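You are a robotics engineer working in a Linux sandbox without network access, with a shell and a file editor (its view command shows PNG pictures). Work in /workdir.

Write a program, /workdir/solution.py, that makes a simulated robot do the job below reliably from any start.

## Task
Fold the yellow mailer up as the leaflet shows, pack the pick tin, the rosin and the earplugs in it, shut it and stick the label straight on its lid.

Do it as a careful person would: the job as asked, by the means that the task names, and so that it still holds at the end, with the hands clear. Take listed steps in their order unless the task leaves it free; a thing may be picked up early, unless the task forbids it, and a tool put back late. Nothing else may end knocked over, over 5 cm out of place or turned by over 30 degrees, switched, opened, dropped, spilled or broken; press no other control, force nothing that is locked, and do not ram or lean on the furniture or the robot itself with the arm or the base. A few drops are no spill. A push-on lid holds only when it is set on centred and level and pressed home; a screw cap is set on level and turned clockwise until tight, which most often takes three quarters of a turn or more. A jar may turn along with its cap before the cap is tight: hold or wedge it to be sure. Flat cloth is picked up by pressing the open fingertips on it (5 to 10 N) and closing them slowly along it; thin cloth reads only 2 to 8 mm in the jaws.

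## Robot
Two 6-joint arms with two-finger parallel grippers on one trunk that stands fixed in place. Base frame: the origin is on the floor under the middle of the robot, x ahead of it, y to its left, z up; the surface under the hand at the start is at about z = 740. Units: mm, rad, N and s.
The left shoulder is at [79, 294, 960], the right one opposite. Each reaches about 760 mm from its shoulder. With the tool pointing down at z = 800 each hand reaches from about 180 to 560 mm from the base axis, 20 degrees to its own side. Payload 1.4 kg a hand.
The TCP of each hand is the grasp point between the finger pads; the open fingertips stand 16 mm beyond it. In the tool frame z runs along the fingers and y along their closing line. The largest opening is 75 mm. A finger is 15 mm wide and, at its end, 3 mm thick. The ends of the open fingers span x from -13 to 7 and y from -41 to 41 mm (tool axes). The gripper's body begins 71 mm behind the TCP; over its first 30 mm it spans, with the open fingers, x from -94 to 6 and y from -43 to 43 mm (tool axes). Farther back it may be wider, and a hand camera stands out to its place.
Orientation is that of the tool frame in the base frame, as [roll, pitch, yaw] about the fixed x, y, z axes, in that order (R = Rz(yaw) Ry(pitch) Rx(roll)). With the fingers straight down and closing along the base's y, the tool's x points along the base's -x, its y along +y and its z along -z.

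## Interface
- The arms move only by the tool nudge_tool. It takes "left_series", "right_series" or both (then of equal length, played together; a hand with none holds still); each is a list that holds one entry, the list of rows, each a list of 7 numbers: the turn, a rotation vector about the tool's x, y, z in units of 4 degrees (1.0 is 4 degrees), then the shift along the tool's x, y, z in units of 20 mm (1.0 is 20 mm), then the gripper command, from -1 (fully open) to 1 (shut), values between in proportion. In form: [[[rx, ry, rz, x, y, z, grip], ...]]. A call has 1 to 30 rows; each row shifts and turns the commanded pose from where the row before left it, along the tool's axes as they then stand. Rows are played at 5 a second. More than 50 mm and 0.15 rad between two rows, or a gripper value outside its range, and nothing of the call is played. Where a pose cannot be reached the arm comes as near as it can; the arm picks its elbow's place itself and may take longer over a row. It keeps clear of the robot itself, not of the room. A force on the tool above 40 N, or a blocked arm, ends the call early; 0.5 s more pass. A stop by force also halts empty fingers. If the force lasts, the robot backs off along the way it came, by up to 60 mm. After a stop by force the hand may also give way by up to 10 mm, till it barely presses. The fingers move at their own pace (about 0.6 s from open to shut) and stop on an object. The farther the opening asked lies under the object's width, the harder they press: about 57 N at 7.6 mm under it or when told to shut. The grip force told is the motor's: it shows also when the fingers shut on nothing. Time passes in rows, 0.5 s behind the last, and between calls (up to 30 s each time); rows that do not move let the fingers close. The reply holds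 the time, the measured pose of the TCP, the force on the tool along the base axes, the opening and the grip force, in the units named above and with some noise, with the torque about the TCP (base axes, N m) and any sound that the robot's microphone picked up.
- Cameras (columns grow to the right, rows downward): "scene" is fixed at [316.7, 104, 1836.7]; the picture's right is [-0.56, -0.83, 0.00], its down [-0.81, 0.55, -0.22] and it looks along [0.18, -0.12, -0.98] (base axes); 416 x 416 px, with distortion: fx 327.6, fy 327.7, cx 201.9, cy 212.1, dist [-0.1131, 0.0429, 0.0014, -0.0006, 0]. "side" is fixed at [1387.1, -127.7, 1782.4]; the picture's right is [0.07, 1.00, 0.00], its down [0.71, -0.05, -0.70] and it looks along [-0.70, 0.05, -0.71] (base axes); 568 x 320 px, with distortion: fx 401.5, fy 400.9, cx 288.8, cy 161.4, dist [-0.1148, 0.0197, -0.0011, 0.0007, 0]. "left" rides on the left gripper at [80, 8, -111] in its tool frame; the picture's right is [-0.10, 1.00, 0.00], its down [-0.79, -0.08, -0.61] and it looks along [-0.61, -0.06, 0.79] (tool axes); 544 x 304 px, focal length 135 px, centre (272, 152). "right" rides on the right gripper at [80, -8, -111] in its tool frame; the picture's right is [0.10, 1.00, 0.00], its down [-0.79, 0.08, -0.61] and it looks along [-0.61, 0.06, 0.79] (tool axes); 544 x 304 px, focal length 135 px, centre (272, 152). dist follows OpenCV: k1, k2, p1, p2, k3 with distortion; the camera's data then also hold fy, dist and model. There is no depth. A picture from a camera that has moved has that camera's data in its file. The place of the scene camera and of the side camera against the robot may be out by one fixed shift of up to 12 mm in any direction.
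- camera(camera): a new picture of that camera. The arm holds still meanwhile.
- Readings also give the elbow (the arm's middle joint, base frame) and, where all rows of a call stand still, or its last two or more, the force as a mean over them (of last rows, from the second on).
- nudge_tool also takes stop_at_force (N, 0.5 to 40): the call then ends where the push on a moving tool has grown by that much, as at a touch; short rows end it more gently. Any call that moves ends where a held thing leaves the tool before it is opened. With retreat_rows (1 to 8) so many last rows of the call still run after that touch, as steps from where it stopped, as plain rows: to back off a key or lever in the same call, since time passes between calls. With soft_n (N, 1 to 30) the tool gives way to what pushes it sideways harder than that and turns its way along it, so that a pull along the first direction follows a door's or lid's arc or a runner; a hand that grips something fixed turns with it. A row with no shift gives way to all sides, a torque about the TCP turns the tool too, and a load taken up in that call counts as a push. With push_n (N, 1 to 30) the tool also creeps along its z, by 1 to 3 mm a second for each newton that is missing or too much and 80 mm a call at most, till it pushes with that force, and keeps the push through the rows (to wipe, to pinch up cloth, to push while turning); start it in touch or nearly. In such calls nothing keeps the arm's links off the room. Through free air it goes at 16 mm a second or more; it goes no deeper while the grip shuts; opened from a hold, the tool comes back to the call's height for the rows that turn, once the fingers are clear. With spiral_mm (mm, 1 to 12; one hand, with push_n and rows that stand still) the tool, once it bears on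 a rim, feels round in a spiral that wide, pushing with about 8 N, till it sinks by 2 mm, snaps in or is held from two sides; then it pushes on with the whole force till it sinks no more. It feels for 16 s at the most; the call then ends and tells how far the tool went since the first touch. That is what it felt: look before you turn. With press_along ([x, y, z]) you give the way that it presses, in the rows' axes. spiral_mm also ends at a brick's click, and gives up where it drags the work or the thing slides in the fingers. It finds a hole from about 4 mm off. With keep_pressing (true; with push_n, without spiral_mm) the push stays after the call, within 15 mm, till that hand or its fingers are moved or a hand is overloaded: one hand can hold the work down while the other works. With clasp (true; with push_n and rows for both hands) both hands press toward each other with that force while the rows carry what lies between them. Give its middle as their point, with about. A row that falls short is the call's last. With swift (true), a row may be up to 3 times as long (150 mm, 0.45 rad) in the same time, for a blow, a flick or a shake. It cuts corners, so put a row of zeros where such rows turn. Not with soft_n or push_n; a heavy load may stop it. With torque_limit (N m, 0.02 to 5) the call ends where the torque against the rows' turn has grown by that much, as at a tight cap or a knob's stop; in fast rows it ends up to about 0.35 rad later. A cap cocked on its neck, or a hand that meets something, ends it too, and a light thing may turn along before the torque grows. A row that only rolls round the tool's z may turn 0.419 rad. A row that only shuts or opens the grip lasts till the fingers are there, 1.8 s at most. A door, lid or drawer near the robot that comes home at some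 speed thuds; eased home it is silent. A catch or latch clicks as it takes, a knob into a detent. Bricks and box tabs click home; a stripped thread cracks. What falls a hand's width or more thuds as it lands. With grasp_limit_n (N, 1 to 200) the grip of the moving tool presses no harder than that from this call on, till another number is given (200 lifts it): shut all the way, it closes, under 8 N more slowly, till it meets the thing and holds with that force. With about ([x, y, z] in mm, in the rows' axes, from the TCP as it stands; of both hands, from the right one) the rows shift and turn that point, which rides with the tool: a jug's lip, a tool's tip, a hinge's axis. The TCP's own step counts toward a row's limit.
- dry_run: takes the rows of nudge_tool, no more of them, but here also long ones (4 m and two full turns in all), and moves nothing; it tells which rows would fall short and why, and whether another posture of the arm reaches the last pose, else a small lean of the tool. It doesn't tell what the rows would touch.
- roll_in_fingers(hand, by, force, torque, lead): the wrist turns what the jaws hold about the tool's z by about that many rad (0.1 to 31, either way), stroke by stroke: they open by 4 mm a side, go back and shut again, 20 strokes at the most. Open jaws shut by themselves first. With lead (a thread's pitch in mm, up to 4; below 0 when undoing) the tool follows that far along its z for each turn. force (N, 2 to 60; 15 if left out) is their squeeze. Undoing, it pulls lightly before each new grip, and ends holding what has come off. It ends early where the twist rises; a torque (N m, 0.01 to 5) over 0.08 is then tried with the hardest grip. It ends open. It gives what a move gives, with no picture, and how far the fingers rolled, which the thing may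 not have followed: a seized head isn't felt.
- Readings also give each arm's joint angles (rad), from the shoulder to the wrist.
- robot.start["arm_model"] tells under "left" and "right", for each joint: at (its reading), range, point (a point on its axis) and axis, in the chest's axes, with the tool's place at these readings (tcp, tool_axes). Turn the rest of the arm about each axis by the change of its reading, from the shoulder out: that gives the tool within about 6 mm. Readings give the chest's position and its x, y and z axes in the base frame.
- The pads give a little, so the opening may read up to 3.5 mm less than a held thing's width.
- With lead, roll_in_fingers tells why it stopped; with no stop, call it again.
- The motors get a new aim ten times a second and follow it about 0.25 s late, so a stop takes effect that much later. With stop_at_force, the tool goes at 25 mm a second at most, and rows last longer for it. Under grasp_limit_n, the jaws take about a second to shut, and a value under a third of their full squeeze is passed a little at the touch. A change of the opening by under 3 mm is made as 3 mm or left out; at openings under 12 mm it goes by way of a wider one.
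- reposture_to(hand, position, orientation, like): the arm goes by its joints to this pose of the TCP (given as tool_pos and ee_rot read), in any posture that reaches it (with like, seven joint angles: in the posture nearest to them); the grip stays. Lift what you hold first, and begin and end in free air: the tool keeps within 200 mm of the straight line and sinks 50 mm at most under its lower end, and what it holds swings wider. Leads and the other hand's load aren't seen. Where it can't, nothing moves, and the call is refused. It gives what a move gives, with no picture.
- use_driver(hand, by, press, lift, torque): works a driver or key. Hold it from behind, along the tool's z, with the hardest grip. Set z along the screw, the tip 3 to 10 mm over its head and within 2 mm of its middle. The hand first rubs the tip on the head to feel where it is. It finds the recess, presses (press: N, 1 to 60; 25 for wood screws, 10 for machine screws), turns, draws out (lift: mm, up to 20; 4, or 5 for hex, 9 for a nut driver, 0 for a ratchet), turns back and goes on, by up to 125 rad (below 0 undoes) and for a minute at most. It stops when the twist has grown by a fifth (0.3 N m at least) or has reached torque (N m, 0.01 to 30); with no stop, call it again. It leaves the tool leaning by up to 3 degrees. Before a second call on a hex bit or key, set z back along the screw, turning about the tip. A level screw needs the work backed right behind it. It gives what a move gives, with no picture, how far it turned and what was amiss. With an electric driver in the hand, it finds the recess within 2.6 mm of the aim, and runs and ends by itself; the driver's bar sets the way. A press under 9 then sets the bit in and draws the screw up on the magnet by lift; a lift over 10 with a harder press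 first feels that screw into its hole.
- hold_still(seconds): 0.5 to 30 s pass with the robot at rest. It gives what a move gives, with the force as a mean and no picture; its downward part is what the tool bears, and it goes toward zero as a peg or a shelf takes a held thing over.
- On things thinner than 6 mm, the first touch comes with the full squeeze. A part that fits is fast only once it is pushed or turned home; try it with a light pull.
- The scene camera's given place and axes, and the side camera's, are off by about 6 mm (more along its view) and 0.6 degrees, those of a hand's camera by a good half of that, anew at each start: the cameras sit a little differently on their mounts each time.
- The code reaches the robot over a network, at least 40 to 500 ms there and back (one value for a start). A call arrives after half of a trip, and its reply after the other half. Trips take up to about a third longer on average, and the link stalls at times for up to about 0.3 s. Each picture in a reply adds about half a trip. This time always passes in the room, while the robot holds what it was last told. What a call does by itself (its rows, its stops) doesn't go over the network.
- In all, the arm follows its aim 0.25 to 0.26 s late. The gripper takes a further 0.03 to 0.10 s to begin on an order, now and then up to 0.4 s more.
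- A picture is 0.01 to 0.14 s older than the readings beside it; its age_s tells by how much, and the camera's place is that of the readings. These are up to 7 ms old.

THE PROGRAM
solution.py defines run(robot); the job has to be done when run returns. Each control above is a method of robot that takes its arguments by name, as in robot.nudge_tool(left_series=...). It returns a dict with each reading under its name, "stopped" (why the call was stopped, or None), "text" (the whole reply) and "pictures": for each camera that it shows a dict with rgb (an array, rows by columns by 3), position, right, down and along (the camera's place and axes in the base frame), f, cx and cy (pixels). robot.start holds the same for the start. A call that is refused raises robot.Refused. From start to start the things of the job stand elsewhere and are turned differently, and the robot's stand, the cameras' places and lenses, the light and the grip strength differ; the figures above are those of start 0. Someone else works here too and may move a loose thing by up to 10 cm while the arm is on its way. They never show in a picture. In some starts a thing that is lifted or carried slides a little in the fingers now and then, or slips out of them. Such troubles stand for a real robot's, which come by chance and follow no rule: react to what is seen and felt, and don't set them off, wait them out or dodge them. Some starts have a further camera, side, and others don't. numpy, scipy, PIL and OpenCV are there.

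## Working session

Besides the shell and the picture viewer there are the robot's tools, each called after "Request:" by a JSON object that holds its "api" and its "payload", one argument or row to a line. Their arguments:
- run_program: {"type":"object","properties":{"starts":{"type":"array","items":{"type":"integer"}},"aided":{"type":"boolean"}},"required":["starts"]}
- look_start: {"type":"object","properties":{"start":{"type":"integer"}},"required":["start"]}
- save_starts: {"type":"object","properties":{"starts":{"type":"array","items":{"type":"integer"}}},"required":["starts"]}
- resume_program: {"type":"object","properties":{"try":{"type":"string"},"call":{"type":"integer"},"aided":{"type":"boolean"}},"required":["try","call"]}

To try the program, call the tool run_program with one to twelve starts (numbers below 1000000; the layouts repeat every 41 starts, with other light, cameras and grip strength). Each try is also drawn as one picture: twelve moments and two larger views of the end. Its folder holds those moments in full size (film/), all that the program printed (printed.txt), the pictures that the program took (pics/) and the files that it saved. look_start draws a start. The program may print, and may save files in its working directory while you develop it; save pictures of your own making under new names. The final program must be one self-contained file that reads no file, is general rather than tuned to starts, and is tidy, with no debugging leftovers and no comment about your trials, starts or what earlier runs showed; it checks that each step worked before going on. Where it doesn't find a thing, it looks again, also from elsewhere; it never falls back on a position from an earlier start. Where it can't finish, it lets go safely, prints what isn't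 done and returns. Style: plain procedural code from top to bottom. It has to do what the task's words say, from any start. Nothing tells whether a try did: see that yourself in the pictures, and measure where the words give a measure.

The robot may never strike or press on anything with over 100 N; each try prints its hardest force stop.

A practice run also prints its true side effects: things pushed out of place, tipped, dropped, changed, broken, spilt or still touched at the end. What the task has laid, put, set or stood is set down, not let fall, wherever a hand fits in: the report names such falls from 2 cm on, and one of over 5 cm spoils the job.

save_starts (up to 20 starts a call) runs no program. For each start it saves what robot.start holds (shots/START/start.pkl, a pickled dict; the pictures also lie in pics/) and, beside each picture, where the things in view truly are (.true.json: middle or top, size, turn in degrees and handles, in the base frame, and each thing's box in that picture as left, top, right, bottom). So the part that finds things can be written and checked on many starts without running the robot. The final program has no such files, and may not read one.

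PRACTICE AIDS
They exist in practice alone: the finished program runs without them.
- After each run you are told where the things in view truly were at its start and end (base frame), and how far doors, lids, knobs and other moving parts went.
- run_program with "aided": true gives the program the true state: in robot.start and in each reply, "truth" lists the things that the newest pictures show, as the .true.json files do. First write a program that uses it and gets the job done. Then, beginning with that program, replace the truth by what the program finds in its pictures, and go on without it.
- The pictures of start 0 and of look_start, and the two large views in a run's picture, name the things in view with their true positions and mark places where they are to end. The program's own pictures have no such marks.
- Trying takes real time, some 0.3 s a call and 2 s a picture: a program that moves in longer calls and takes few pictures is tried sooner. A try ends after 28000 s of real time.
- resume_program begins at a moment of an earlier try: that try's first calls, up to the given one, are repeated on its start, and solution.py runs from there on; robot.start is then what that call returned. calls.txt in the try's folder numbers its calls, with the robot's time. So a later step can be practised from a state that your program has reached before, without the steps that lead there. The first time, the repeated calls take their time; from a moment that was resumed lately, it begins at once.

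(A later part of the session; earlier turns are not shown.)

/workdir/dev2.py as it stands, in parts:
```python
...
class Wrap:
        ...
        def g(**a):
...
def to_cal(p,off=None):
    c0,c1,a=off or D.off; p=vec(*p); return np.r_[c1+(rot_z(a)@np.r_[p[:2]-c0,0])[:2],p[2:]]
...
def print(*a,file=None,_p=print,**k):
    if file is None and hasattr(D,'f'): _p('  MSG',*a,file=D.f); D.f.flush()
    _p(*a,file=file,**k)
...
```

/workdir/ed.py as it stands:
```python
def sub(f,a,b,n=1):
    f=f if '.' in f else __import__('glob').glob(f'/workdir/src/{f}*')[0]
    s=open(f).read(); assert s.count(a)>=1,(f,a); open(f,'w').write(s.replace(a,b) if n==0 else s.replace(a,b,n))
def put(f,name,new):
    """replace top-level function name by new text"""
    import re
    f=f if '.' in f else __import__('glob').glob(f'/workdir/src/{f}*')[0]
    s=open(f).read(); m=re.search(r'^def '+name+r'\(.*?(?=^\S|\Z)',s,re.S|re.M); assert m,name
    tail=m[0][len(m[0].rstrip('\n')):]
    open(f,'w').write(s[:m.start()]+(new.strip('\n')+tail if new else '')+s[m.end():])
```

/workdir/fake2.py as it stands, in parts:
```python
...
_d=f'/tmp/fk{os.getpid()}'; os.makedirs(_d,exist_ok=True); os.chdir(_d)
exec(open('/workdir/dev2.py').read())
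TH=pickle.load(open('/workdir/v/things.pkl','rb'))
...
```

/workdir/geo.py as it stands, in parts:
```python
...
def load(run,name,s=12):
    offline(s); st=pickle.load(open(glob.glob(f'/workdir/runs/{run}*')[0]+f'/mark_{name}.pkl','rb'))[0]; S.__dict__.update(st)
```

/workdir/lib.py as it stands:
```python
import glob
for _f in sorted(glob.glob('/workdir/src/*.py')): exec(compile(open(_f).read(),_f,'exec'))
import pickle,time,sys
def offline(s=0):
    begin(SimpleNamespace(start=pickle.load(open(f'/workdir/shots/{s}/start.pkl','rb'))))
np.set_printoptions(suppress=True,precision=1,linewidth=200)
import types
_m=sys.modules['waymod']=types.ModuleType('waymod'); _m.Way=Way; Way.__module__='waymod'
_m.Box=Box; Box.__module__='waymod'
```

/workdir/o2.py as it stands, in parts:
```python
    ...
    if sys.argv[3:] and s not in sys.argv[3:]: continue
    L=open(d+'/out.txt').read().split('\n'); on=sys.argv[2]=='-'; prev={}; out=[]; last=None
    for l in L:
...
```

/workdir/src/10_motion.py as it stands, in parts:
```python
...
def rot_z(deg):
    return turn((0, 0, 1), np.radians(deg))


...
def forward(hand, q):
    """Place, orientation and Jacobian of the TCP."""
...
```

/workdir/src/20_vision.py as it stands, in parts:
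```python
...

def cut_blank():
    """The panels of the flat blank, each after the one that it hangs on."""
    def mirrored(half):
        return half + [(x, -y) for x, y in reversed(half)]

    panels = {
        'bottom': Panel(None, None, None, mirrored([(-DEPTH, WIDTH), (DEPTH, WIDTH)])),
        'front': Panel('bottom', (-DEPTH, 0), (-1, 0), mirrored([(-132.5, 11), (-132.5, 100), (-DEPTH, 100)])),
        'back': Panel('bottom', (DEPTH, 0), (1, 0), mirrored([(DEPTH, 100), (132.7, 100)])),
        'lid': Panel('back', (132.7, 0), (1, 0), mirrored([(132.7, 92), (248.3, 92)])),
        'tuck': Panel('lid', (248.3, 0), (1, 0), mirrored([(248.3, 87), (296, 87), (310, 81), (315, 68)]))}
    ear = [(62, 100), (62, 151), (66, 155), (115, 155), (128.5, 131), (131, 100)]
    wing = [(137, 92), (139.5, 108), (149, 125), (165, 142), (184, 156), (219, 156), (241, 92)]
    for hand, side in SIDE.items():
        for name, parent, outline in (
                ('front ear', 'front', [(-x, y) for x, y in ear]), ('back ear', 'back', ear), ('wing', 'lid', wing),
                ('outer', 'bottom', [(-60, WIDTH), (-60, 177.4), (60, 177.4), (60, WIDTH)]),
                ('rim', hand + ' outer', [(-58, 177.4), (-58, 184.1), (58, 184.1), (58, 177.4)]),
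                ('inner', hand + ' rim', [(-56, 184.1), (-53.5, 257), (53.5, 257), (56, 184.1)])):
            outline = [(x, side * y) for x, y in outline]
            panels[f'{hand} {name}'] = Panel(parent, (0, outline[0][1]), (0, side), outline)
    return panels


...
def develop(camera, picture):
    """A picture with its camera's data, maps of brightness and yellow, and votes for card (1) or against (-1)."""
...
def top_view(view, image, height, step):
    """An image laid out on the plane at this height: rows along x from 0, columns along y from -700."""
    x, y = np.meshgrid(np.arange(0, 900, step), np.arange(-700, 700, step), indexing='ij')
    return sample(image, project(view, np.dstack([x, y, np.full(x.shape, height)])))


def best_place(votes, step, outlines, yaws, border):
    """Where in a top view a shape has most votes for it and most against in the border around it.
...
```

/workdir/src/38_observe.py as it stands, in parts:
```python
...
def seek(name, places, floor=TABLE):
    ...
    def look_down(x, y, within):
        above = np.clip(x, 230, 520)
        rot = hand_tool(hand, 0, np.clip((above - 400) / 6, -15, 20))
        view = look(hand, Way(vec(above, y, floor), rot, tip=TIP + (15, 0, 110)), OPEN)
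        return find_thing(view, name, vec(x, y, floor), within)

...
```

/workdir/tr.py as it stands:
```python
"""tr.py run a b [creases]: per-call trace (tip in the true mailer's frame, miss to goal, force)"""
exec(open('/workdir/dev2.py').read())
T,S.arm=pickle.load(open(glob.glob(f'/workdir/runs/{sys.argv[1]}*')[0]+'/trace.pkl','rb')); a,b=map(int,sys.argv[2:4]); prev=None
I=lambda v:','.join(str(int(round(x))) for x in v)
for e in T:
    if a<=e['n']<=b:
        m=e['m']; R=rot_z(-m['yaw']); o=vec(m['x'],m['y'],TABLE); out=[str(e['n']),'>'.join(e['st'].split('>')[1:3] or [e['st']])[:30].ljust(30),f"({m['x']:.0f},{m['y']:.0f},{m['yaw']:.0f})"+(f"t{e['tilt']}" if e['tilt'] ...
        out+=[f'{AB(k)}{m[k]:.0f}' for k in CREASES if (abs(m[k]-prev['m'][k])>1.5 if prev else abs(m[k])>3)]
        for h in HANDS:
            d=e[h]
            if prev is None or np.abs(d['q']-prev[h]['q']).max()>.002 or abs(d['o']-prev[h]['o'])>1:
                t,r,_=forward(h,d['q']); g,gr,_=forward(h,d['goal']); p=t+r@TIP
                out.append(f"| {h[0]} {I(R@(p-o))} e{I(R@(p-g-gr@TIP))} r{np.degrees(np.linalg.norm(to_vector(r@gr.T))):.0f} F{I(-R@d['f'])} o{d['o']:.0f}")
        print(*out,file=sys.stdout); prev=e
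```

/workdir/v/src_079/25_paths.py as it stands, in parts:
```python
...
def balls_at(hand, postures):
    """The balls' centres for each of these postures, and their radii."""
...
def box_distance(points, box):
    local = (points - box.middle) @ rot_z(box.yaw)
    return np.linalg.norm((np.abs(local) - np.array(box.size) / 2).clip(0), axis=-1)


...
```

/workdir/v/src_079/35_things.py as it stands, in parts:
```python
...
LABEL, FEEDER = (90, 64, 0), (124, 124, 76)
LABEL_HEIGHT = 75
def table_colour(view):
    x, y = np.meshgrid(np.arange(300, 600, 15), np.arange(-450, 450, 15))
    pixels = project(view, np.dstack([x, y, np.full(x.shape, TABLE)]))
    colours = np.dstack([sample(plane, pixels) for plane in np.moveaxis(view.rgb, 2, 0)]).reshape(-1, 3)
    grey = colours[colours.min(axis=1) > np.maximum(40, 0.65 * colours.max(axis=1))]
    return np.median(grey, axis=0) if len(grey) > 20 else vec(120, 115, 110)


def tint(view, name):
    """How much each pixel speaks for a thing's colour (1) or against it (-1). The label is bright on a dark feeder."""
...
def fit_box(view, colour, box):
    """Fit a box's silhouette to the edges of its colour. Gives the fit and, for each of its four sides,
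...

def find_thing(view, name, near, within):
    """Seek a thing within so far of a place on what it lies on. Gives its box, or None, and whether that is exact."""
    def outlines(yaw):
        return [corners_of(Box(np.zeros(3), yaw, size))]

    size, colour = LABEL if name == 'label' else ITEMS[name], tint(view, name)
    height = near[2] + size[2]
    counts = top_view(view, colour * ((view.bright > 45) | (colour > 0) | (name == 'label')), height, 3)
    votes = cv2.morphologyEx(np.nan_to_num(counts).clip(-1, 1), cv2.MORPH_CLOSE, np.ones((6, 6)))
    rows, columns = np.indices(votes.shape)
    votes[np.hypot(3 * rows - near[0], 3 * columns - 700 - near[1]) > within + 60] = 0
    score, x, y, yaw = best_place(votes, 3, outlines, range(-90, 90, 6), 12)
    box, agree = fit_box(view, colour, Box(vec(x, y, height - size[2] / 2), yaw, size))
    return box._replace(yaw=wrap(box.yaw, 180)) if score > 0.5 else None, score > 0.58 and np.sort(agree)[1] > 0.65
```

View /workdir/v/m.png

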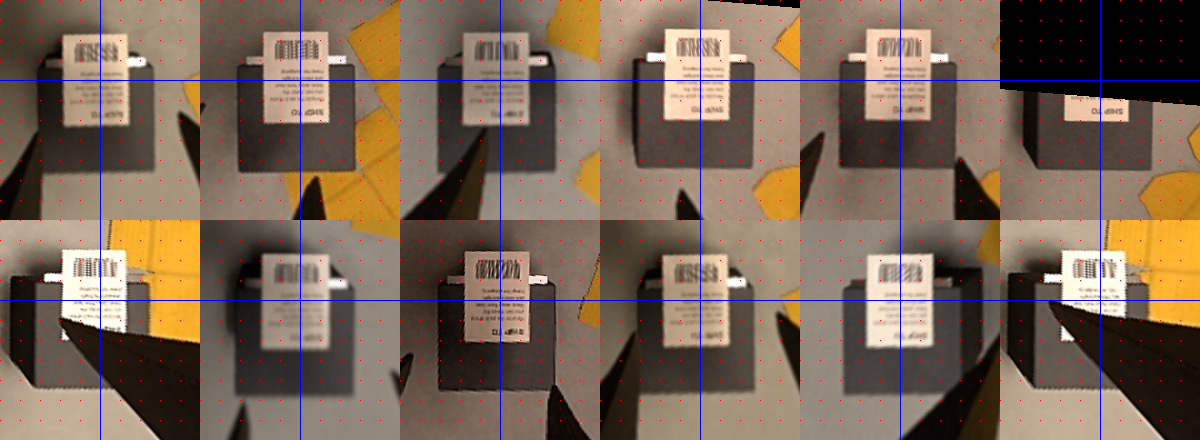

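```bash
cd /workdir; python - <<'E'
from ed import *
sub('35','''def find_thing(view, name, near, within):''','''def find_label(view):
    """Seek the label by the dark top of the feeder round it. Gives its box, or None, and whether that is exact."""
    def outlines(yaw):
        half = [(45, 32), (-15, 32), (-15, 58), (92, 58)]
        return [np.array(mirrored(half)) @ rot_z(yaw)[:2, :2].T]

    dark = ((0.65 - view.bright / table_colour(view)[:2].mean()) / 0.15).clip(-1, 1) * view.free
    votes = np.nan_to_num(top_view(view, dark, TABLE + LABEL_HEIGHT, 3))
    score, x, y, yaw = best_place(votes, 3, outlines, range(-90, 90, 4), 15)
    box, agree = fit_box(view, tint(view, 'label'), Box(vec(x, y, TABLE + LABEL_HEIGHT), yaw, LABEL))
    print(round(score,2),agree,end=' ')
    return box if score > 0.35 else None, score > 0.45 and np.sort(agree)[1] > 0.65


def find_thing(view, name, near, within):''')
sub('20','''def cut_blank():
    """The panels of the flat blank, each after the one that it hangs on."""
    def mirrored(half):
        return half + [(x, -y) for x, y in reversed(half)]

''','''def mirrored(half):
    return half + [(x, -y) for x, y in reversed(half)]


def cut_blank():
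    """The panels of the flat blank, each after the one that it hangs on."""
''')
sub('38',"        return find_thing(view, name, vec(x, y, floor), within)","        return find_label(view) if name == 'label' else find_thing(view, name, vec(x, y, floor), within)")
E
cat > t.py <<'E'
exec(open('/workdir/mont.py').read().split("if sys.argv[0]")[0])
V=pickle.load(open('v/labelviews.pkl','rb')); T=[]
for run,e in V:
    S.reading=e['reading']; S.arm=e['arm']; v=develop(e['cam'],e['pic']); t=e['truth']['label']; p=to_cal(t['centre'],e['off']); a=t['yaw']+90+e['off'][2]
    b,ex=find_label(v); print(run[2:],e['n'],b and (np.round((b.middle-p)[:2]).tolist(),round(b.yaw-a,1)),ex)
E
python t.py | cut -c1-90 | paste - - ; sed -i '/print(round(score,2),agree/d' src/35_things.py
```

```text
0.6 [0.8 1.  1.  1. ] 1_start0 40 ([-1.0, -4.0], np.float64(1.0)) True	0.57 [0.9 1.  0.8 1. ] 1_start1 38 ([-1.0, -4.0], np.float64(0.7)) True
0.71 [0.8 1.  1.  1. ] 1_start10 38 ([0.0, -6.0], np.float64(0.2)) True	0.7 [0.8 1.  1.  1. ] 1_start10 40 ([-0.0, -5.0], np.float64(0.6)) True
0.6 [0.8 1.  0.8 1. ] 1_start12 40 ([-7.0, -5.0], np.float64(-0.0)) True	0.56 [0.8 1.  1.  1. ] 1_start12 42 ([-7.0, -3.0], np.float64(0.2)) True
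0.69 [0.8 1.  1.  1. ] 1_start14 38 ([-2.0, -4.0], np.float64(0.2)) True	0.69 [0.9 1.  1.  1. ] 1_start14 40 ([-1.0, -4.0], np.float64(0.2)) True
0.62 [0.8 1.  1.  1. ] 1_start18 40 ([-4.0, -3.0], np.float64(0.8)) True	0.6 [0.8 1.  0.8 1. ] 1_start19 40 ([-5.0, -4.0], np.float64(-0.7)) True
0.82 [0.8 1.  1.  1. ] 1_start19 42 ([-3.0, -1.0], np.float64(-0.5)) True	0.84 [0.8 1.  0.9 1. ] 1_start19 44 ([-3.0, -4.0], np.float64(-0.6)) True
0.73 [0.8 1.  0.8 1. ] 1_start19 46 ([-6.0, -3.0], np.float64(-0.5)) True	0.48 [1.  1.  0.9 1. ] 1_start19 48 ([-7.0, -3.0], np.float64(-0.6)) True
0.54 [0.  0.  0.1 1. ] 1_start19 50 ([-1.0, -2.0], np.float64(-0.4)) False	0.39 [0.1 0.  0.2 1. ] 1_start19 52 ([-4.0, -4.0], np.float64(-0.7)) False
0.49 [0.9 1.  0.8 1. ] 1_start2 40 ([-2.0, -2.0], np.float64(-0.1)) True	0.68 [0.9 1.  1.  1. ] 1_start2 42 ([1.0, 0.0], np.float64(0.3)) True
0.46 [0.2 0.2 0.3 0.1] 1_start26 40 ([-16.0, -13.0], np.float64(-54.8)) False	0.66 [0.9 1.  1.  1. ] 1_start26 42 ([-2.0, 1.0], np.float64(-0.5)) True
0.47 [0.3 1.  1.  0.5] 1_start3 36 ([-5.0, -7.0], np.float64(-1.1)) False	0.68 [0.8 1.  1.  1. ] 1_start3 38 ([-0.0, -5.0], np.float64(-0.5)) True
0.7 [0.8 1.  1.  1. ] 1_start3 845 ([0.0, -4.0], np.float64(-0.0)) True	0.71 [0.8 1.  1.  1. ] 1_start5 38 ([-2.0, -4.0], np.float64(0.2)) True
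0.64 [0.8 1.  1.  1. ] 1_start5 40 ([-3.0, -4.0], np.float64(-0.2)) True	0.47 [1. 1. 1. 1.] 1_start7 36 ([-1.0, -5.0], np.float64(-0.7)) True
0.65 [0.9 1.  1.  1. ] 1_start7 38 ([1.0, -2.0], np.float64(-0.8)) True	0.6 [0.9 1.  1.  1. ] 9_start0 40 ([-1.0, -4.0], np.float64(0.9)) True
0.59 [0.9 1.  0.8 1. ] 9_start12 40 ([-9.0, -4.0], np.float64(0.1)) True	0.62 [0.8 1.  1.  0.8] 9_start14 38 ([-1.0, -4.0], np.float64(0.2)) True
0.49 [1. 1. 1. 1.] 9_start14 40 ([-0.0, -1.0], np.float64(0.2)) True	0.68 [0.9 1.  1.  1. ] 9_start14 42 ([-1.0, -3.0], np.float64(0.3)) True
0.46 [0.5 1.  0.8 1. ] 9_start2 40 ([-2.0, -2.0], np.float64(-0.3)) True	0.48 [0.2 0.2 0.2 0.1] 9_start26 40 ([-18.0, -17.0], np.float64(-40.9)) False
0.52 [0.9 1.  1.  1. ] 9_start26 42 ([-3.0, 2.0], np.float64(-0.7)) True	0.43 [0.7 1.  1.  0. ] 9_start3 36 ([-2.0, -5.0], np.float64(-0.5)) False
0.49 [1. 1. 1. 1.] 9_start3 38 ([-1.0, -3.0], np.float64(-0.3)) True	0.69 [0.8 1.  1.  1. ] 9_start3 40 ([1.0, -5.0], np.float64(-0.1)) True
0.67 [0.9 1.  1.  1. ] 9_start5 38 ([-1.0, -5.0], np.float64(-0.2)) True	0.64 [1. 1. 1. 1.] 9_start5 40 ([2.0, -2.0], np.float64(0.6)) True
0.63 [0.9 1.  1.  1. ] 9_start5 42 ([-3.0, -5.0], np.float64(-0.1)) True	0.41 [1.  1.  1.  0.9] 9_start7 36 ([-2.0, -5.0], np.float64(-1.0)) False
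0.63 [1. 1. 1. 1.] 9_start7 38 ([-1.0, -2.0], np.float64(-0.6)) True	0.65 [0.8 1.  1.  1. ] 9_start7 40 ([0.0, -3.0], np.float64(-0.4)) True
0.65 [0.8 1.  1.  1. ] 3_start0 702 ([1.0, -3.0], np.float64(0.9)) True	
```

```bash
cd /workdir; python tr.py 081_start5 269 288 | cut -c1-150; echo; python tr.py 081_start14 324 334 | cut -c1-150;  echo; python tr.py 081_start14 353 364 | cut -c1-150; echo; python tr.py 081_start0 263 302 | cut -c1-150
```

```text
269 raise_wall:256>hold:47         (374,-4,12) | l 42,211,159 e-2,1,-1 r0 F2,-1,0 o75 | r 4,-10,2 e-12,-9,-4 r2 F2,1,-23 o74
270 raise_wall:257>pry:195         (374,-4,12) | l 91,141,47 e-4,3,3 r1 F2,-2,0 o50 | r 4,-9,2 e-12,-8,-4 r2 F2,1,-23 o74
271 raise_wall:257>pry:196         (374,-4,12) | l 93,139,14 e-2,3,0 r1 F1,-1,0 o50
272 raise_wall:257>pry:197         (374,-4,12) | l 92,138,10 e-3,2,-3 r1 F3,-1,-1 o50
273 raise_wall:257>pry:197         (374,-4,12) | l 96,135,17 e1,-1,3 r1 F0,0,1 o50
274 raise_wall:257>pry:197         (374,-4,12) | l 99,135,18 e4,-2,5 r1 F2,-2,1 o50
275 raise_wall:257>pry:198         (374,-4,12) | l 100,133,8 e5,-2,2 r2 F1,1,-1 o50 | r 4,-9,3 e-12,-8,-3 r2 F3,1,-23 o74
276 raise_wall:257>pry:200         (374,-4,12) | l 100,134,8 e5,-1,2 r2 F0,1,0 o50 | r 4,-7,3 e-12,-5,-3 r2 F3,6,-26 o74
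277 raise_wall:257>pry:202         (374,-4,12) | l 97,118,10 e2,-13,2 r3 F1,0,0 o50
278 raise_wall:257>pry:206         (374,-4,12) | l 101,84,17 e6,-46,9 r9 F1,-1,0 o50
279 raise_wall:257>pry:207         (374,-4,12) | l 100,77,46 e5,-39,3 r8 F1,-1,1 o50
280 raise_wall:257>pry:208         (374,-4,12) | l 94,137,30 e-1,0,-2 r1 F-2,1,1 o50
281 raise_wall:257>pry:212         (374,-4,12) | l 94,141,11 e-1,1,1 r1 F1,-1,-1 o50
282 raise_wall:257>pry:213         (374,-4,12) | l 101,100,22 e6,-31,12 r7 F3,-1,-1 o50
283 raise_wall:257>pry:214         (374,-4,12) | l 96,73,47 e1,-6,1 r2 F2,-1,0 o50
284 raise_wall:257>pry:216         (374,-4,12) | r 4,-10,2 e-12,-9,-4 r2 F4,1,-22 o74
285 raise_wall:257>pry:217         (374,-4,12) | l 94,131,66 e-1,3,-1 r1 F-2,1,1 o50 | r 5,-10,3 e-12,-8,-3 r2 F4,2,-22 o74
286 raise_wall:258>let_go:59       (374,-4,13) | l 97,129,66 e0,3,0 r1 F-2,1,0 o50 | r 6,-11,7 e1,-1,1 r1 F-2,-1,1 o75
287 raise_wall:258>let_go:60       (374,-4,13) | r 5,-12,42 e1,-2,2 r1 F1,0,1 o75
288 raise_wall:259>observe:19      (374,-4,13) | l 47,213,161 e0,3,1 r1 F-1,1,0 o75

324 fold_ear:305>hold_bottom:293   (394,-0,-0) front84 back64 LBE84 LW-18 RFE5 RBE83 | l 0,214,163 e2,-1,3 r0 F0,0,0 o74 | r -7,-36,14 e-2,-3,-2 r1 F0
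325 fold_ear:305>hold_bottom:293   (394,-0,-0) | l 0,213,163 e2,-2,3 r0 F0,1,0 o74 | r -12,-41,5 e-7,-7,-1 r2 F1,2,-23 o0
326 fold_ear:306>bend_over:283     (394,-0,-0) | l -109,161,45 e-6,-2,0 r1 F-1,0,-2 o0
327 fold_ear:306>bend_over:284     (394,-0,-0) | l -82,133,18 e0,-1,1 r0 F1,-1,-1 o0 | r -12,-41,5 e-6,-7,0 r2 F0,2,-23 o0
328 fold_ear:306>bend_over:285     (397,-3,-1)t1z2 front105 LFE19 LO-3 LR3 | l -67,93,9 e-28,21,-13 r8 F6,-12,-6 o0 | r -12,-40,6 e-5,-9,0 r2 F1,3,-24
329 fold_ear:306>bend_over:286     (397,-3,-1) front101 LFE15 LO-1 | l -69,75,13 e-30,4,-9 r7 F4,-3,-2 o0 | r -12,-40,5 e-5,-9,-1 r2 F1,2,-23 o0
330 fold_ear:306>bend_over:287     (401,-2,-3) | l -58,154,56 e-1,-2,0 r0 F-2,1,2 o0 | r -12,-40,6 e-2,-8,0 r1 F1,1,-23 o0
331 fold_ear:307>let_go:59         (401,-1,-3) front88 LFE7 | l -58,153,56 e-1,-2,1 r0 F-2,0,1 o0 | r -10,-40,9 e3,1,3 r1 F-2,-2,0 o0
332 fold_ear:307>let_go:60         (402,-1,-3) | l -59,153,56 e-1,-2,1 r0 F0,0,1 o0 | r -10,-42,42 e4,0,1 r0 F1,-1,1 o0
333 attempt:79><lambda             (406,1,-6) front85 | l -35,210,162 e0,-1,2 r0 F0,0,1 o74
334 attempt:79><lambda             (406,1,-6) | r 12,-217,161 e0,-1,1 r0 F-1,-1,-1 o75

354 fold_ear:305>hold_bottom:293   (405,1,-2) front85 back65 LFE8 LBE84 LW-18 RFE4 RBE83 | l -16,213,161 e-3,-1,1 r0 F-1,0,-1 o75 | r -5,-36,39 e0,-2,
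355 fold_ear:305>hold_bottom:293   (405,1,-2) | r -7,-35,15 e-2,-1,-1 r0 F-1,1,-1 o0
356 fold_ear:305>hold_bottom:293   (405,1,-2) | r -12,-41,5 e-7,-7,0 r2 F1,1,-23 o0
357 fold_ear:306>bend_over:283     (405,1,-2) | l -103,166,42 e-5,0,-3 r1 F0,0,0 o0 | r -12,-41,4 e-7,-8,-1 r2 F1,2,-24 o0
358 fold_ear:306>bend_over:284     (405,1,-2) | l -76,137,18 e0,-1,0 r0 F0,0,-2 o0 | r -12,-41,5 e-7,-7,-1 r2 F1,1,-23 o0
359 fold_ear:306>bend_over:285     (410,-3,-4)t1z2 front105 LFE20 LO-4 LR3 | l -64,92,10 e-22,20,-12 r8 F5,-12,-4 o0 | r -13,-40,5 e-4,-9,0 r2 F2,2,-2
360 fold_ear:306>bend_over:286     (410,-3,-4)t1z2 LFE15 | l -64,91,9 e-22,20,-12 r8 F4,-11,-3 o0
361 fold_ear:306>bend_over:287     (411,-3,-5) front86 LFE9 LO0 | l -58,156,57 e-2,-1,1 r0 F-1,1,1 o0 | r -12,-40,5 e-3,-10,-1 r2 F1,2,-23 o0
362 fold_ear:307>let_go:59         (411,-3,-5) | l -57,156,57 e-1,-2,2 r0 F-1,0,2 o0 | r -9,-40,8 e3,1,3 r1 F-2,-2,1 o0
363 fold_ear:307>let_go:60         (411,-3,-5) | r -11,-43,43 e1,-3,3 r0 F0,-1,1 o0
364 attempt:79><lambda             (411,-3,-5) | l -27,216,161 e0,-1,1 r0 F1,-1,1 o75 | r -11,-43,44 e2,-2,3 r0 F0,0,2 o0

263 fold_ear:305>hold_bottom:293   (394,-2,2) front85 back66 LBE83 LW-14 RFE5 | l 11,35,36 e-3,1,-5 r1 F0,0,0 o0 | r -11,-217,158 e-2,-2,-2 r1 F-2,-1,
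264 fold_ear:305>hold_bottom:293   (394,-2,2) | l 11,35,12 e-3,1,-3 r1 F0,0,-1 o0
265 fold_ear:305>hold_bottom:293   (394,-2,2) | l 3,41,0 e-11,7,-5 r2 F3,-2,-25 o0
266 fold_ear:306>bend_over:283     (394,-2,2) | l 3,41,0 e-10,7,-5 r2 F2,-2,-22 o0 | r 91,-172,37 e-3,1,1 r1 F0,0,0 o0
267 fold_ear:306>bend_over:284     (394,-2,2) | r 85,-134,11 e-3,0,-3 r0 F-3,1,2 o0
268 fold_ear:306>bend_over:285     (394,-2,2) RBE142 | r 42,-72,28 e-3,-2,-5 r1 F1,1,-2 o0
269 fold_ear:306>bend_over:286     (394,-2,2) | l 4,40,1 e-9,6,-4 r2 F2,-2,-24 o0 | r 41,-71,27 e-4,-2,-6 r1 F1,1,-1 o0
270 fold_ear:306>bend_over:287     (394,-2,2) RBE85 | r 27,-165,61 e-1,-1,0 r0 F0,-1,1 o0
271 fold_ear:307>let_go:59         (394,-2,2) | l 3,38,6 e-1,-2,1 r1 F-1,1,1 o0
272 fold_ear:307>let_go:60         (394,-2,2) | l 4,36,44 e0,-4,3 r1 F1,0,0 o0
273 attempt:79><lambda             (394,-2,2) | l 7,213,162 e-2,-1,2 r0 F0,1,2 o75 | r 28,-165,61 e0,-1,0 r0 F0,0,1 o0
274 attempt:79><lambda             (394,-2,2) | r -9,-217,160 e0,-2,0 r0 F-1,-1,0 o75
278 fold_ear:305>hold_bottom:293   (394,-2,2) | l 8,213,164 e-1,-1,4 r1 F0,0,1 o75 | r -10,-31,39 e-5,3,-1 r0 F0,0,-1 o0
279 fold_ear:305>hold_bottom:293   (394,-2,2) | r -9,-32,15 e-4,1,-1 r0 F1,1,-1 o0
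280 fold_ear:305>hold_bottom:293   (394,-2,2) | r -13,-36,5 e-8,-3,0 r2 F1,1,-21 o0
281 fold_ear:306>bend_over:283     (394,-2,2) | l -108,163,43 e-5,0,-2 r1 F0,0,-2 o0 | r -13,-36,5 e-8,-2,0 r2 F1,2,-22 o0
282 fold_ear:306>bend_over:284     (394,-2,2) | l -81,137,16 e1,3,-2 r0 F0,-1,-2 o0 | r -14,-36,5 e-9,-2,0 r2 F2,1,-20 o0
283 fold_ear:306>bend_over:285     (395,-2,2) front78 LFE143 | l -40,70,19 e-4,1,-3 r1 F1,-2,-1 o0 | r -15,-36,5 e-9,-2,-1 r2 F1,2,-22 o0
284 fold_ear:306>bend_over:286     (395,-2,2) | l -41,70,18 e-5,0,-3 r1 F1,-1,-1 o0
285 fold_ear:306>bend_over:287     (395,-2,2) LFE85 | l -43,156,57 e-1,-1,1 r0 F-1,2,2 o0
286 fold_ear:307>let_go:59         (395,-2,2) | r -12,-33,9 e3,3,3 r1 F-1,0,-2 o0
287 fold_ear:307>let_go:60         (395,-2,2) | r -15,-34,43 e0,2,2 r1 F1,0,2 o0
288 attempt:79><lambda             (395,-2,2) | l 8,213,163 e1,-1,3 r0 F1,-1,1 o75
289 attempt:79><lambda             (395,-2,2) | l 8,214,163 e1,-1,3 r0 F1,0,1 o75 | r -12,-215,159 e-2,-1,-1 r0 F-1,-1,-1 o75
293 fold_ear:305>hold_bottom:293   (395,-2,2) | l 13,32,39 e-1,-1,-2 r0 F-1,-1,-1 o0
294 fold_ear:305>hold_bottom:293   (395,-2,2) | l 12,33,13 e-2,-1,-2 r0 F-1,0,-1 o0
295 fold_ear:305>hold_bottom:293   (395,-2,2) | l 5,40,1 e-9,6,-4 r2 F3,-3,-24 o0 | r -12,-215,158 e-2,-1,-2 r0 F-2,-1,0 o75
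296 fold_ear:306>bend_over:283     (395,-2,2) | l 5,39,1 e-9,6,-4 r2 F2,-3,-25 o0 | r -107,-164,40 e-6,1,-2 r1 F-1,0,-2 o0
297 fold_ear:306>bend_over:284     (395,-2,2) | l 5,39,2 e-8,5,-4 r2 F3,-2,-24 o0 | r -81,-137,12 e-1,-1,-3 r1 F1,1,-1 o0
298 fold_ear:306>bend_over:285     (395,-2,2) front79 RFE149 | r -43,-69,22 e-6,0,-3 r1 F1,2,-1 o0
299 fold_ear:306>bend_over:286     (395,-2,2) | l 5,39,2 e-8,5,-4 r2 F3,-3,-24 o0 | r -42,-68,22 e-5,1,-3 r1 F0,1,-1 o0
300 fold_ear:306>bend_over:287     (395,-2,2) RFE90 | l 5,39,2 e-8,5,-3 r2 F1,-4,-24 o0 | r -46,-157,57 e-2,0,-2 r0 F0,0,2 o0
301 fold_ear:307>let_go:59         (395,-2,2) | l 8,35,7 e3,-4,1 r1 F-1,1,1 o0
302 fold_ear:307>let_go:60         (395,-2,2) | l 7,35,42 e2,-4,1 r0 F0,0,2 o0
```

```bash
cd /workdir; cat > t.py <<'E'
exec(open('/workdir/dev2.py').read())
import re
for d in sorted(glob.glob('runs/081_*')):
    T,S.arm=pickle.load(open(d+'/trace.pkl','rb')); bad={int(m) for m in re.findall(r"! (\d+) .*robot's body",open(d+'/out.txt').read())}
    out=[]
    for e in T:
        if ('raise_wall:263>pinch:239' in e['st'] and e['model']['back']>70) or e['n'] in bad:
            for h in HANDS:
                c,r=balls_at(h,e[h]['goal']-S.arm[h].offset); g=box_distance(c[0],STAND)-r; i=g.argmin()
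                if g[i]<45: out.append(f"{e['n']}{'!'*(e['n'] in bad)}{h[0]} m{e['model']['x']:.0f},{e['model']['y']:.0f},{e['model']['yaw']:.0f} gap{g[i]:.0f} b{i} {np.round(c[0,i]).astype(int).tolist()}".replace(', ',','))
    print(d[14:],*out[:4],sep=' | ')
E
python t.py
cat > t2.py <<'E'
exec(open('/workdir/dev2.py').read())
for d in sorted(glob.glob('runs/081_*')):
    T,S.arm=pickle.load(open(d+'/trace.pkl','rb')); out=[]
    for e in T:
        for k in ('pry:198','pry:202','pry:206'):
            if k in e['st']:
                h=min(HANDS,key=lambda h:np.linalg.norm(e[h]['want'][2])); t,r,_=forward(h,e[h]['q']); g,gr,_=forward(h,e[h]['goal']); R=rot_z(-e['m']['yaw']); m=R@(t+r@TIP-g-gr@TIP); F=-R@e[h]['f']
                out.append({'pry:198':f"| {h[0]} z{(t+r@TIP)[2]-745.3:.1f} F{F[2]:.0f}",'pry:202':f"y{-SIDE[h]*m[1]:.0f},F{F[2]:.0f}",'pry:206':f"Y{-SIDE[h]*m[1]:.0f}"}[k])
    print(d[14:],*out)
E
python t2.py
```

```text
0 | 220r m393,-2,16 gap12 b58 [194,-263,832]
1 | 231!r m393,24,17 gap3 b58 [185,-245,852] | 239!r m393,24,17 gap3 b58 [185,-245,852] | 247!r m393,24,17 gap3 b58 [185,-245,852] | 255!r m393,24,17 gap3 b58 [185,-245,852]
10 | 269r m397,-2,17 gap22 b58 [204,-266,820] | 791!l m251,-21,20 gap18 b18 [180,-56,863] | 809!l m216,-51,-1 gap-9 b20 [149,-50,844]
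12 | 206r m387,21,17 gap8 b58 [190,-238,840] | 208!r m387,21,17 gap8 b58 [190,-238,840] | 218!r m387,21,17 gap8 b58 [190,-238,840] | 228!r m387,21,17 gap8 b58 [190,-238,840]
14 | 252r m398,-1,17 gap13 b58 [195,-264,828]
18 | 206r m389,-3,13 gap25 b58 [205,-249,862]
19
2 | 215r m393,25,19 gap26 b58 [208,-247,825]
26
3 | 276!r m401,-1,16 gap8 b58 [190,-270,837] | 286r m401,-1,16 gap12 b58 [194,-261,829]
5
7 | 230r m397,-3,16 gap16 b58 [198,-266,822]
0 | l z-1.6 F-3 y1,F-4 Y4 | r z0.1 F-6 y2,F-3 Y5 | l z-1.9 F-2 y4,F-2 Y6 | r z-0.6 F-0 y3,F-2 Y5
1 | l z-2.0 F-2 y0,F-2 Y2 | r z2.2 F-6 y3,F0 Y5
10 | l z4.4 F-4 y16,F-0 Y46 | l z1.4 F-3 y-4,F-3 Y-2 | r z2.8 F-6 y2,F-0 Y4 | l z1.4 F-4 y-2,F-1 Y1 | r z2.6 F-5 y2,F-1 Y4
12 | l z-3.0 F-4 y2,F-2 Y4 | r z1.1 F-4 y2,F-2 Y5
14 | l z-0.6 F-0 y3,F-1 Y5 | r z-0.2 F-4 y-3,F-5 Y5
18 | l z-0.1 F-1 y3,F-2 Y5 | r z0.6 F-1 y2,F-0 Y4 | l z0.7 F0 y4,F-1 Y6 | r z-1.8 F0 y3,F-2 Y5
19
2 | l z-0.7 F-3 y2,F-1 Y5 | r z-0.5 F-4 y-1,F-4 Y4 | l z0.3 F-1 y3,F-1 Y4 | r z-1.2 F-4 y-3,F-4 Y4
26 | l z0.7 F-6 y1,F-3 Y4 | r z3.5 F-7 y6,F0 Y9 | l z0.7 F-7 y-2,F-4 Y4 | r z2.4 F-7 y5,F-2 Y8
3 | l z-1.3 F-2 y1,F-1 Y4 | r z5.2 F-6 y2,F2 Y4 | l z-1.5 F-5 y-5,F-6 Y4 | r z5.2 F-8 y1,F-1 Y3
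5 | l z-1.5 F-1 y16,F-0 Y51 | l z-2.2 F-1 y-1,F-0 Y2 | l z2.2 F-1 y13,F0 Y46 | l z-0.1 F-1 y14,F-0 Y49 | l z0.3 F-1 y12,F-1 Y43
7 | l z-2.5 F-3 y2,F-2 Y5 | r z2.6 F-6 y3,F-1 Y6 | l z-1.6 F-0 y2,F-3 Y5 | r z2.6 F-5 y3,F-0 Y5
```

```bash
cd /workdir; python tr.py 081_start5 239 254 | cut -c1-150; echo; python tr.py 081_start0 135 152 | cut -c1-150
```

```text
239 raise_wall:257>pry:197         (374,-4,12) | l 92,139,9 e-3,3,-4 r1 F2,0,-1 o50 | r 10,-10,2 e-6,-9,-4 r2 F2,1,-20 o74
240 raise_wall:257>pry:197         (374,-4,12) | l 96,138,13 e1,1,0 r0 F1,0,1 o50
241 raise_wall:257>pry:197         (374,-4,12) | l 94,139,12 e-1,3,-1 r0 F-1,1,0 o50
242 raise_wall:257>pry:198         (374,-4,12) | l 95,138,3 e0,3,-2 r1 F0,0,-1 o50
243 raise_wall:257>pry:200         (374,-4,12) | r 10,-8,3 e-7,-7,-3 r2 F2,5,-23 o74
244 raise_wall:257>pry:202         (374,-4,12) | l 96,131,1 e1,1,-2 r1 F2,-5,0 o50
245 raise_wall:257>pry:206         (374,-4,12) | l 97,129,1 e2,-2,-2 r1 F3,-9,-2 o51
246 raise_wall:257>pry:207         (374,-4,12) | l 101,80,46 e6,-36,3 r8 F0,0,1 o50
247 raise_wall:257>pry:208         (374,-4,12) | l 97,139,31 e2,2,-1 r1 F-2,1,2 o50
248 raise_wall:257>pry:212         (374,-4,12) | l 94,143,6 e-1,3,0 r1 F0,-1,0 o50
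249 raise_wall:257>pry:213         (374,-4,12) | l 102,102,16 e7,-29,10 r7 F2,-1,-1 o50 | r 10,-7,3 e-7,-6,-3 r2 F2,4,-23 o74
250 raise_wall:257>pry:214         (374,-4,12) | l 96,75,48 e1,-4,1 r2 F2,-2,0 o50
251 raise_wall:257>pry:216         (374,-4,12) | r 11,-11,3 e-6,-10,-3 r2 F3,1,-21 o74
252 raise_wall:257>pry:217         (374,-4,12) | l 93,131,66 e-2,3,0 r1 F-2,1,0 o50
253 raise_wall:258>let_go:59       (374,-4,12) | r 14,-14,8 e3,-4,2 r1 F-1,-1,1 o75
254 raise_wall:258>let_go:60       (374,-4,12) | l 93,132,66 e-2,4,0 r1 F-2,1,0 o50 | r 17,-14,46 e7,-3,5 r1 F-1,0,1 o75

135 raise_wall:256>hold:47         (391,-4,15) | l 50,214,159 e-2,2,-1 r0 F-1,0,1 o75 | r 14,-2,15 e-2,-1,-1 r0 F0,0,0 o75
136 raise_wall:256>hold:47         (391,-3,15) | r 8,-4,5 e-9,-2,-1 r2 F4,2,-24 o74
137 raise_wall:257>pry:195         (391,-3,15) | l 93,139,44 e-1,2,0 r0 F3,-1,0 o50
138 raise_wall:257>pry:196         (391,-3,15) | l 94,137,13 e-1,1,-1 r0 F0,0,-1 o50
139 raise_wall:257>pry:197         (391,-3,15) | l 94,136,12 e-1,1,-2 r0 F2,-1,-1 o50
140 raise_wall:257>pry:197         (391,-3,15) | l 94,137,11 e-1,2,-3 r0 F-2,1,1 o50
141 raise_wall:257>pry:197         (391,-3,15) | l 92,137,10 e-3,2,-3 r0 F0,0,1 o50
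142 raise_wall:257>pry:198         (391,-3,15) | l 94,136,4 e-1,1,-2 r0 F1,-2,-3 o50
143 raise_wall:257>pry:200         (391,-3,15) | l 93,135,3 e-2,1,-2 r0 F2,-2,-2 o50 | r 7,-1,5 e-9,1,-1 r2 F3,7,-26 o74
144 raise_wall:257>pry:202         (391,-3,15) | l 95,128,4 e0,-1,0 r1 F1,-5,-4 o50
145 raise_wall:257>pry:206         (391,-3,15) | l 95,125,4 e1,-4,1 r1 F3,-10,-4 o51
146 raise_wall:257>pry:207         (391,-3,15) LBE38 | l 95,115,38 e0,0,-5 r0 F0,-7,-2 o50
147 raise_wall:257>pry:208         (391,-3,15) LBE15 | l 93,138,29 e-1,2,-3 r0 F-2,1,0 o50
148 raise_wall:257>pry:212         (391,-3,15) | l 90,142,4 e-5,3,-3 r1 F1,-1,0 o50
149 raise_wall:257>pry:213         (391,-3,15) LBE17 | l 96,123,10 e1,-7,4 r2 F3,-8,-2 o50 | r 6,-2,5 e-10,1,-1 r2 F3,6,-26 o74
150 raise_wall:257>pry:214         (391,-3,15) LBE86 | l 96,78,44 e1,0,-3 r1 F2,-3,0 o50
151 raise_wall:257>pry:216         (391,-3,15) | l 96,78,44 e2,0,-3 r1 F3,-2,0 o50 | r 7,-4,5 e-9,-2,-1 r2 F3,1,-24 o74
152 raise_wall:257>pry:217         (391,-3,15) LBE46 | l 92,129,64 e-3,2,-2 r0 F-3,2,1 o50
```

```bash
cd /workdir; python tr.py 081_start5 108 148 | grep -v "observe\|press:4[02]\|let_go:60"| cut -c1-4,36-150; echo; python tr.py 081_start3 119 146 | grep -v "observe\|press:4[02]\|let_go:60"| cut -c1-4,36-150
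```

```text
108 (373,-97,-7) | l -38,166,13 e-3,1,0 r0 F-1,1,-1 o0 | r -39,-77,12 e-4,-2,-1 r0 F0,0,-1 o0
109 (373,-97,-7) | l -42,170,-1 e-7,5,-4 r1 F-1,0,-7 o0 | r -41,-79,1 e-6,-4,-2 r1 F-1,1,-9 o0
110 (383,-25,-5) | l -118,177,-3 e-17,9,-6 r3 F-2,-1,-1 o0 | r -29,-65,1 e-11,-7,-2 r2 F5,1,-6 o0
111 (390,-23,-5) | l -123,173,-2 e-33,18,-5 r7 F3,-4,-5 o0 | r -27,-64,1 e-12,-10,-2 r3 F4,2,-7 o0
112 (392,-22,-5) | l -125,172,-2 e-47,26,-5 r11 F3,-5,-7 o0 | r -26,-64,1 e-11,-12,-2 r3 F4,2,-7 o0
113 (392,-22,-5) | l -124,171,-2 e-62,33,-5 r14 F4,-6,-6 o0 | r -26,-62,1 e-9,-12,-2 r3 F4,3,-7 o0
114 (392,-22,-5) | l -119,165,-2 e-71,35,-5 r16 F5,-5,-8 o0 | r -26,-62,1 e-8,-13,-2 r3 F1,1,-10 o0
115 (392,-22,-5) | l -121,170,3 e-3,4,0 r1 F-2,1,1 o0 | r -28,-63,2 e-2,-1,-1 r0 F-1,-1,1 o0
116 (392,-22,-5) | l -120,169,40 e-2,4,2 r1 F1,0,1 o0 | r -25,-60,38 e1,2,0 r0 F-2,-1,1 o0
117 (392,-22,-5) | l -41,236,163 e-1,1,3 r0 F-1,1,1 o75 | r -25,-61,39 e2,2,1 r0 F0,-1,0 o0
118 (392,-22,-5) | l -41,236,164 e-1,1,4 r0 F0,1,0 o75 | r -1,-195,158 e-1,-1,-2 r0 F-1,-1,-1 o75
122 (392,-22,-5) | l -37,165,39 e-2,0,1 r0 F2,-2,-1 o0 | r -1,-195,159 e0,-1,-1 r0 F-1,-2,0 o75
123 (392,-22,-5) | l -36,165,39 e-1,0,1 r0 F2,-1,0 o0 | r -107,-71,38 e-2,-1,0 r0 F-1,1,-3 o0
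124 (392,-22,-5) | l -38,165,13 e-3,0,0 r0 F0,0,-1 o0 | r -108,-71,12 e-3,-1,-1 r1 F-1,-1,0 o0
125 (392,-22,-5) | l -41,167,-1 e-6,2,-4 r1 F0,0,-7 o0 | r -112,-75,2 e-7,-5,-1 r2 F-1,3,-11 o0
126 (392,-15,1) | l -104,176,-2 e-12,9,-5 r2 F-3,-1,-3 o0 | r -108,-78,2 e-5,0,-1 r1 F2,-1,-7 o0
127 (393,-16,1) | l -106,176,-3 e-25,17,-6 r6 F2,-4,-6 o0 | r -108,-80,2 e-9,-3,-1 r2 F3,-2,-7 o0
128 (393,-16,1) | l -106,176,-3 e-38,25,-6 r9 F2,-5,-7 o0 | r -107,-79,2 e-12,-5,-1 r3 F4,-1,-8 o0
129 (393,-16,1) | l -104,175,-3 e-49,31,-6 r11 F3,-5,-6 o0 | r -107,-79,2 e-15,-7,-1 r3 F4,-1,-7 o0
130 (393,-16,1) | l -103,175,-2 e-59,38,-5 r14 F4,-6,-6 o0 | r -107,-79,2 e-18,-9,-1 r4 F4,-1,-8 o0
131 (393,-16,1) | l -105,178,4 e-2,4,1 r1 F-1,0,1 o0 | r -112,-79,3 e-5,0,0 r1 F-1,-1,0 o0
132 (393,-16,1) | l -102,177,39 e1,3,1 r1 F0,0,1 o0 | r -108,-77,40 e-1,2,2 r1 F0,0,2 o0
133 (393,-16,1) | l -17,232,163 e0,1,3 r0 F0,0,0 o75
134 (393,-16,1) | r -22,-199,163 e0,-1,3 r0 F0,0,0 o75
138 (393,-16,1) | l -35,225,39 e0,0,1 r0 F3,0,0 o0
139 (393,-16,1) | l -35,226,39 e0,1,1 r0 F2,0,0 o0 | r -106,-1,38 e-1,-1,0 r0 F2,2,-1 o0
140 (393,-16,1) | l -40,226,13 e-5,1,0 r0 F-1,-1,-1 o0 | r -109,-1,13 e-4,-1,0 r1 F1,1,-2 o0
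141 (393,-16,1) | l -42,227,-1 e-7,2,-4 r1 F-1,0,-6 o0 | r -111,-4,2 e-6,-4,-1 r1 F0,2,-10 o0
142 (385,-13,3) | l -109,235,-2 e-17,8,-5 r3 F-3,-1,0 o0 | r -112,-9,3 e1,-1,0 r1 F-2,-4,-6 o0
143 (384,-14,4) | l -103,236,-2 e-34,15,-5 r7 F2,-2,-2 o0 | r -113,-8,3 e0,-3,0 r1 F0,-2,-6 o0
144 (384,-14,4) | l -99,233,-2 e-45,19,-5 r10 F2,-2,-4 o0 | r -114,-7,2 e-2,-5,-1 r1 F0,0,-7 o0
145 (384,-14,4) | l -95,231,-2 e-53,21,-5 r11 F3,-2,-3 o0 | r -114,-6,3 e-3,-6,0 r2 F1,1,-8 o0
146 (384,-14,4) | l -89,229,-2 e-55,21,-5 r12 F4,-2,-3 o0
147 (383,-14,4) | l -89,232,4 e-1,3,1 r1 F-1,1,0 o0 | r -115,-7,4 e-3,0,1 r0 F0,-1,1 o0
148 (383,-14,4) | l -87,231,40 e2,2,2 r1 F0,0,2 o0 | r -110,-5,41 e2,2,3 r0 F-2,-1,2 o0

119 (471,-158,-21) | l -107,69,39 e-2,-1,1 r0 F5,-2,0 o0 | r 39,-214,159 e1,2,-1 r0 F2,0,0 o75
120 (471,-158,-21) | l -106,69,39 e-1,-1,1 r0 F3,-1,-1 o0 | r -38,-197,37 e-3,-2,-1 r1 F0,0,-1 o0
121 (471,-158,-21) | l -107,68,13 e-2,-2,0 r0 F0,0,-1 o0 | r -36,-196,11 e-1,-1,-2 r0 F0,1,-1 o0
122 (471,-158,-21) | l -109,70,2 e-4,0,-1 r1 F4,-1,-8 o0 | r -37,-197,8 e-2,-2,5 r1 F0,2,-14 o0
123 (459,-27,-16) | l -154,73,0 e51,63,-3 r22 F-2,-2,-8 o0 | r -35,-183,8 e-30,-5,5 r22 F6,1,-11 o0
124 (462,-26,-16) | l -201,20,0 e7,12,-3 r4 F-2,-5,-7 o0 | r -33,-183,9 e-25,-3,6 r6 F7,3,-10 o0
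125 (478,-23,-14) | l -213,18,1 e16,22,-2 r6 F-3,-8,-12 o0 | r -29,-185,10 e-25,-1,7 r6 F6,1,-10 o0
126 (478,-23,-14) | l -219,7,1 e19,21,-2 r7 F-2,-8,-10 o0 | r -28,-185,10 e-25,0,7 r6 F6,1,-11 o0
127 (478,-23,-14) | l -220,6,1 e21,18,-2 r7 F-2,-7,-10 o0 | r -28,-185,10 e-25,2,7 r5 F2,-2,-12 o0
128 (478,-23,-14) | l -221,4,1 e22,15,-2 r6 F-3,-6,-11 o0 | r -28,-185,9 e-24,3,6 r5 F3,-1,-10 o0
129 (478,-23,-14) | l -222,9,2 e-1,4,-1 r0 F1,0,0 o0 | r -32,-183,10 e-3,3,7 r2 F-1,1,-4 o0
130 (478,-23,-14) | l -223,5,38 e-2,1,0 r0 F-1,0,0 o0 | r -28,-183,39 e1,2,1 r1 F0,2,0 o0
131 (478,-23,-14) | l -150,209,164 e-2,0,4 r0 F1,1,1 o75
132 (478,-23,-14) | l -150,209,165 e-2,0,5 r0 F0,1,1 o75 | r -42,-206,161 e1,2,1 r0 F-1,-1,0 o75
136 (478,-23,-14) | l -107,71,38 e-2,1,0 r0 F4,-1,-1 o0 | r -43,-207,161 e1,2,1 r0 F-2,0,-1 o75
137 (478,-23,-14) | l -105,70,38 e0,0,0 r0 F2,0,0 o0 | r -33,-196,39 e2,-1,1 r0 F3,2,0 o0
138 (478,-23,-14) | l -109,71,13 e-4,1,0 r0 F0,-1,-1 o0 | r -37,-196,12 e-2,-1,-1 r0 F1,0,-1 o0
139 (478,-23,-14) | l -111,72,2 e-6,2,-1 r1 F2,-1,-9 o0 | r -38,-197,8 e-3,-2,5 r1 F-1,1,-15 o0
140 (448,-4,-3) | l -180,42,1 e5,9,-2 r3 F-3,-4,-6 o0 | r -39,-193,9 e-6,2,6 r2 F4,4,-11 o0
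141 (448,-4,-3) | l -182,38,1 e8,15,-2 r4 F-3,-5,-8 o0 | r -38,-195,9 e-12,2,6 r3 F6,2,-11 o0
142 (448,-4,-3) | l -183,35,1 e10,18,-2 r5 F-4,-7,-10 o0 | r -37,-196,10 e-17,2,7 r4 F6,1,-11 o0
143 (448,-4,-3) | l -183,35,1 e12,21,-2 r5 F-3,-8,-10 o0 | r -37,-196,9 e-21,1,6 r5 F6,2,-11 o0
144 (448,-4,-3) | l -184,35,1 e13,24,-2 r6 F-4,-8,-10 o0 | r -37,-196,9 e-26,1,6 r6 F6,1,-12 o0
145 (448,-3,-3) | l -183,39,2 e1,5,-1 r1 F-2,1,0 o0 | r -39,-194,10 e-2,2,7 r1 F-3,1,-2 o0
146 (448,-3,-3) | l -183,35,39 e0,1,1 r0 F-1,0,1 o0 | r -38,-193,37 e-1,3,-1 r1 F-1,0,0 o0
```

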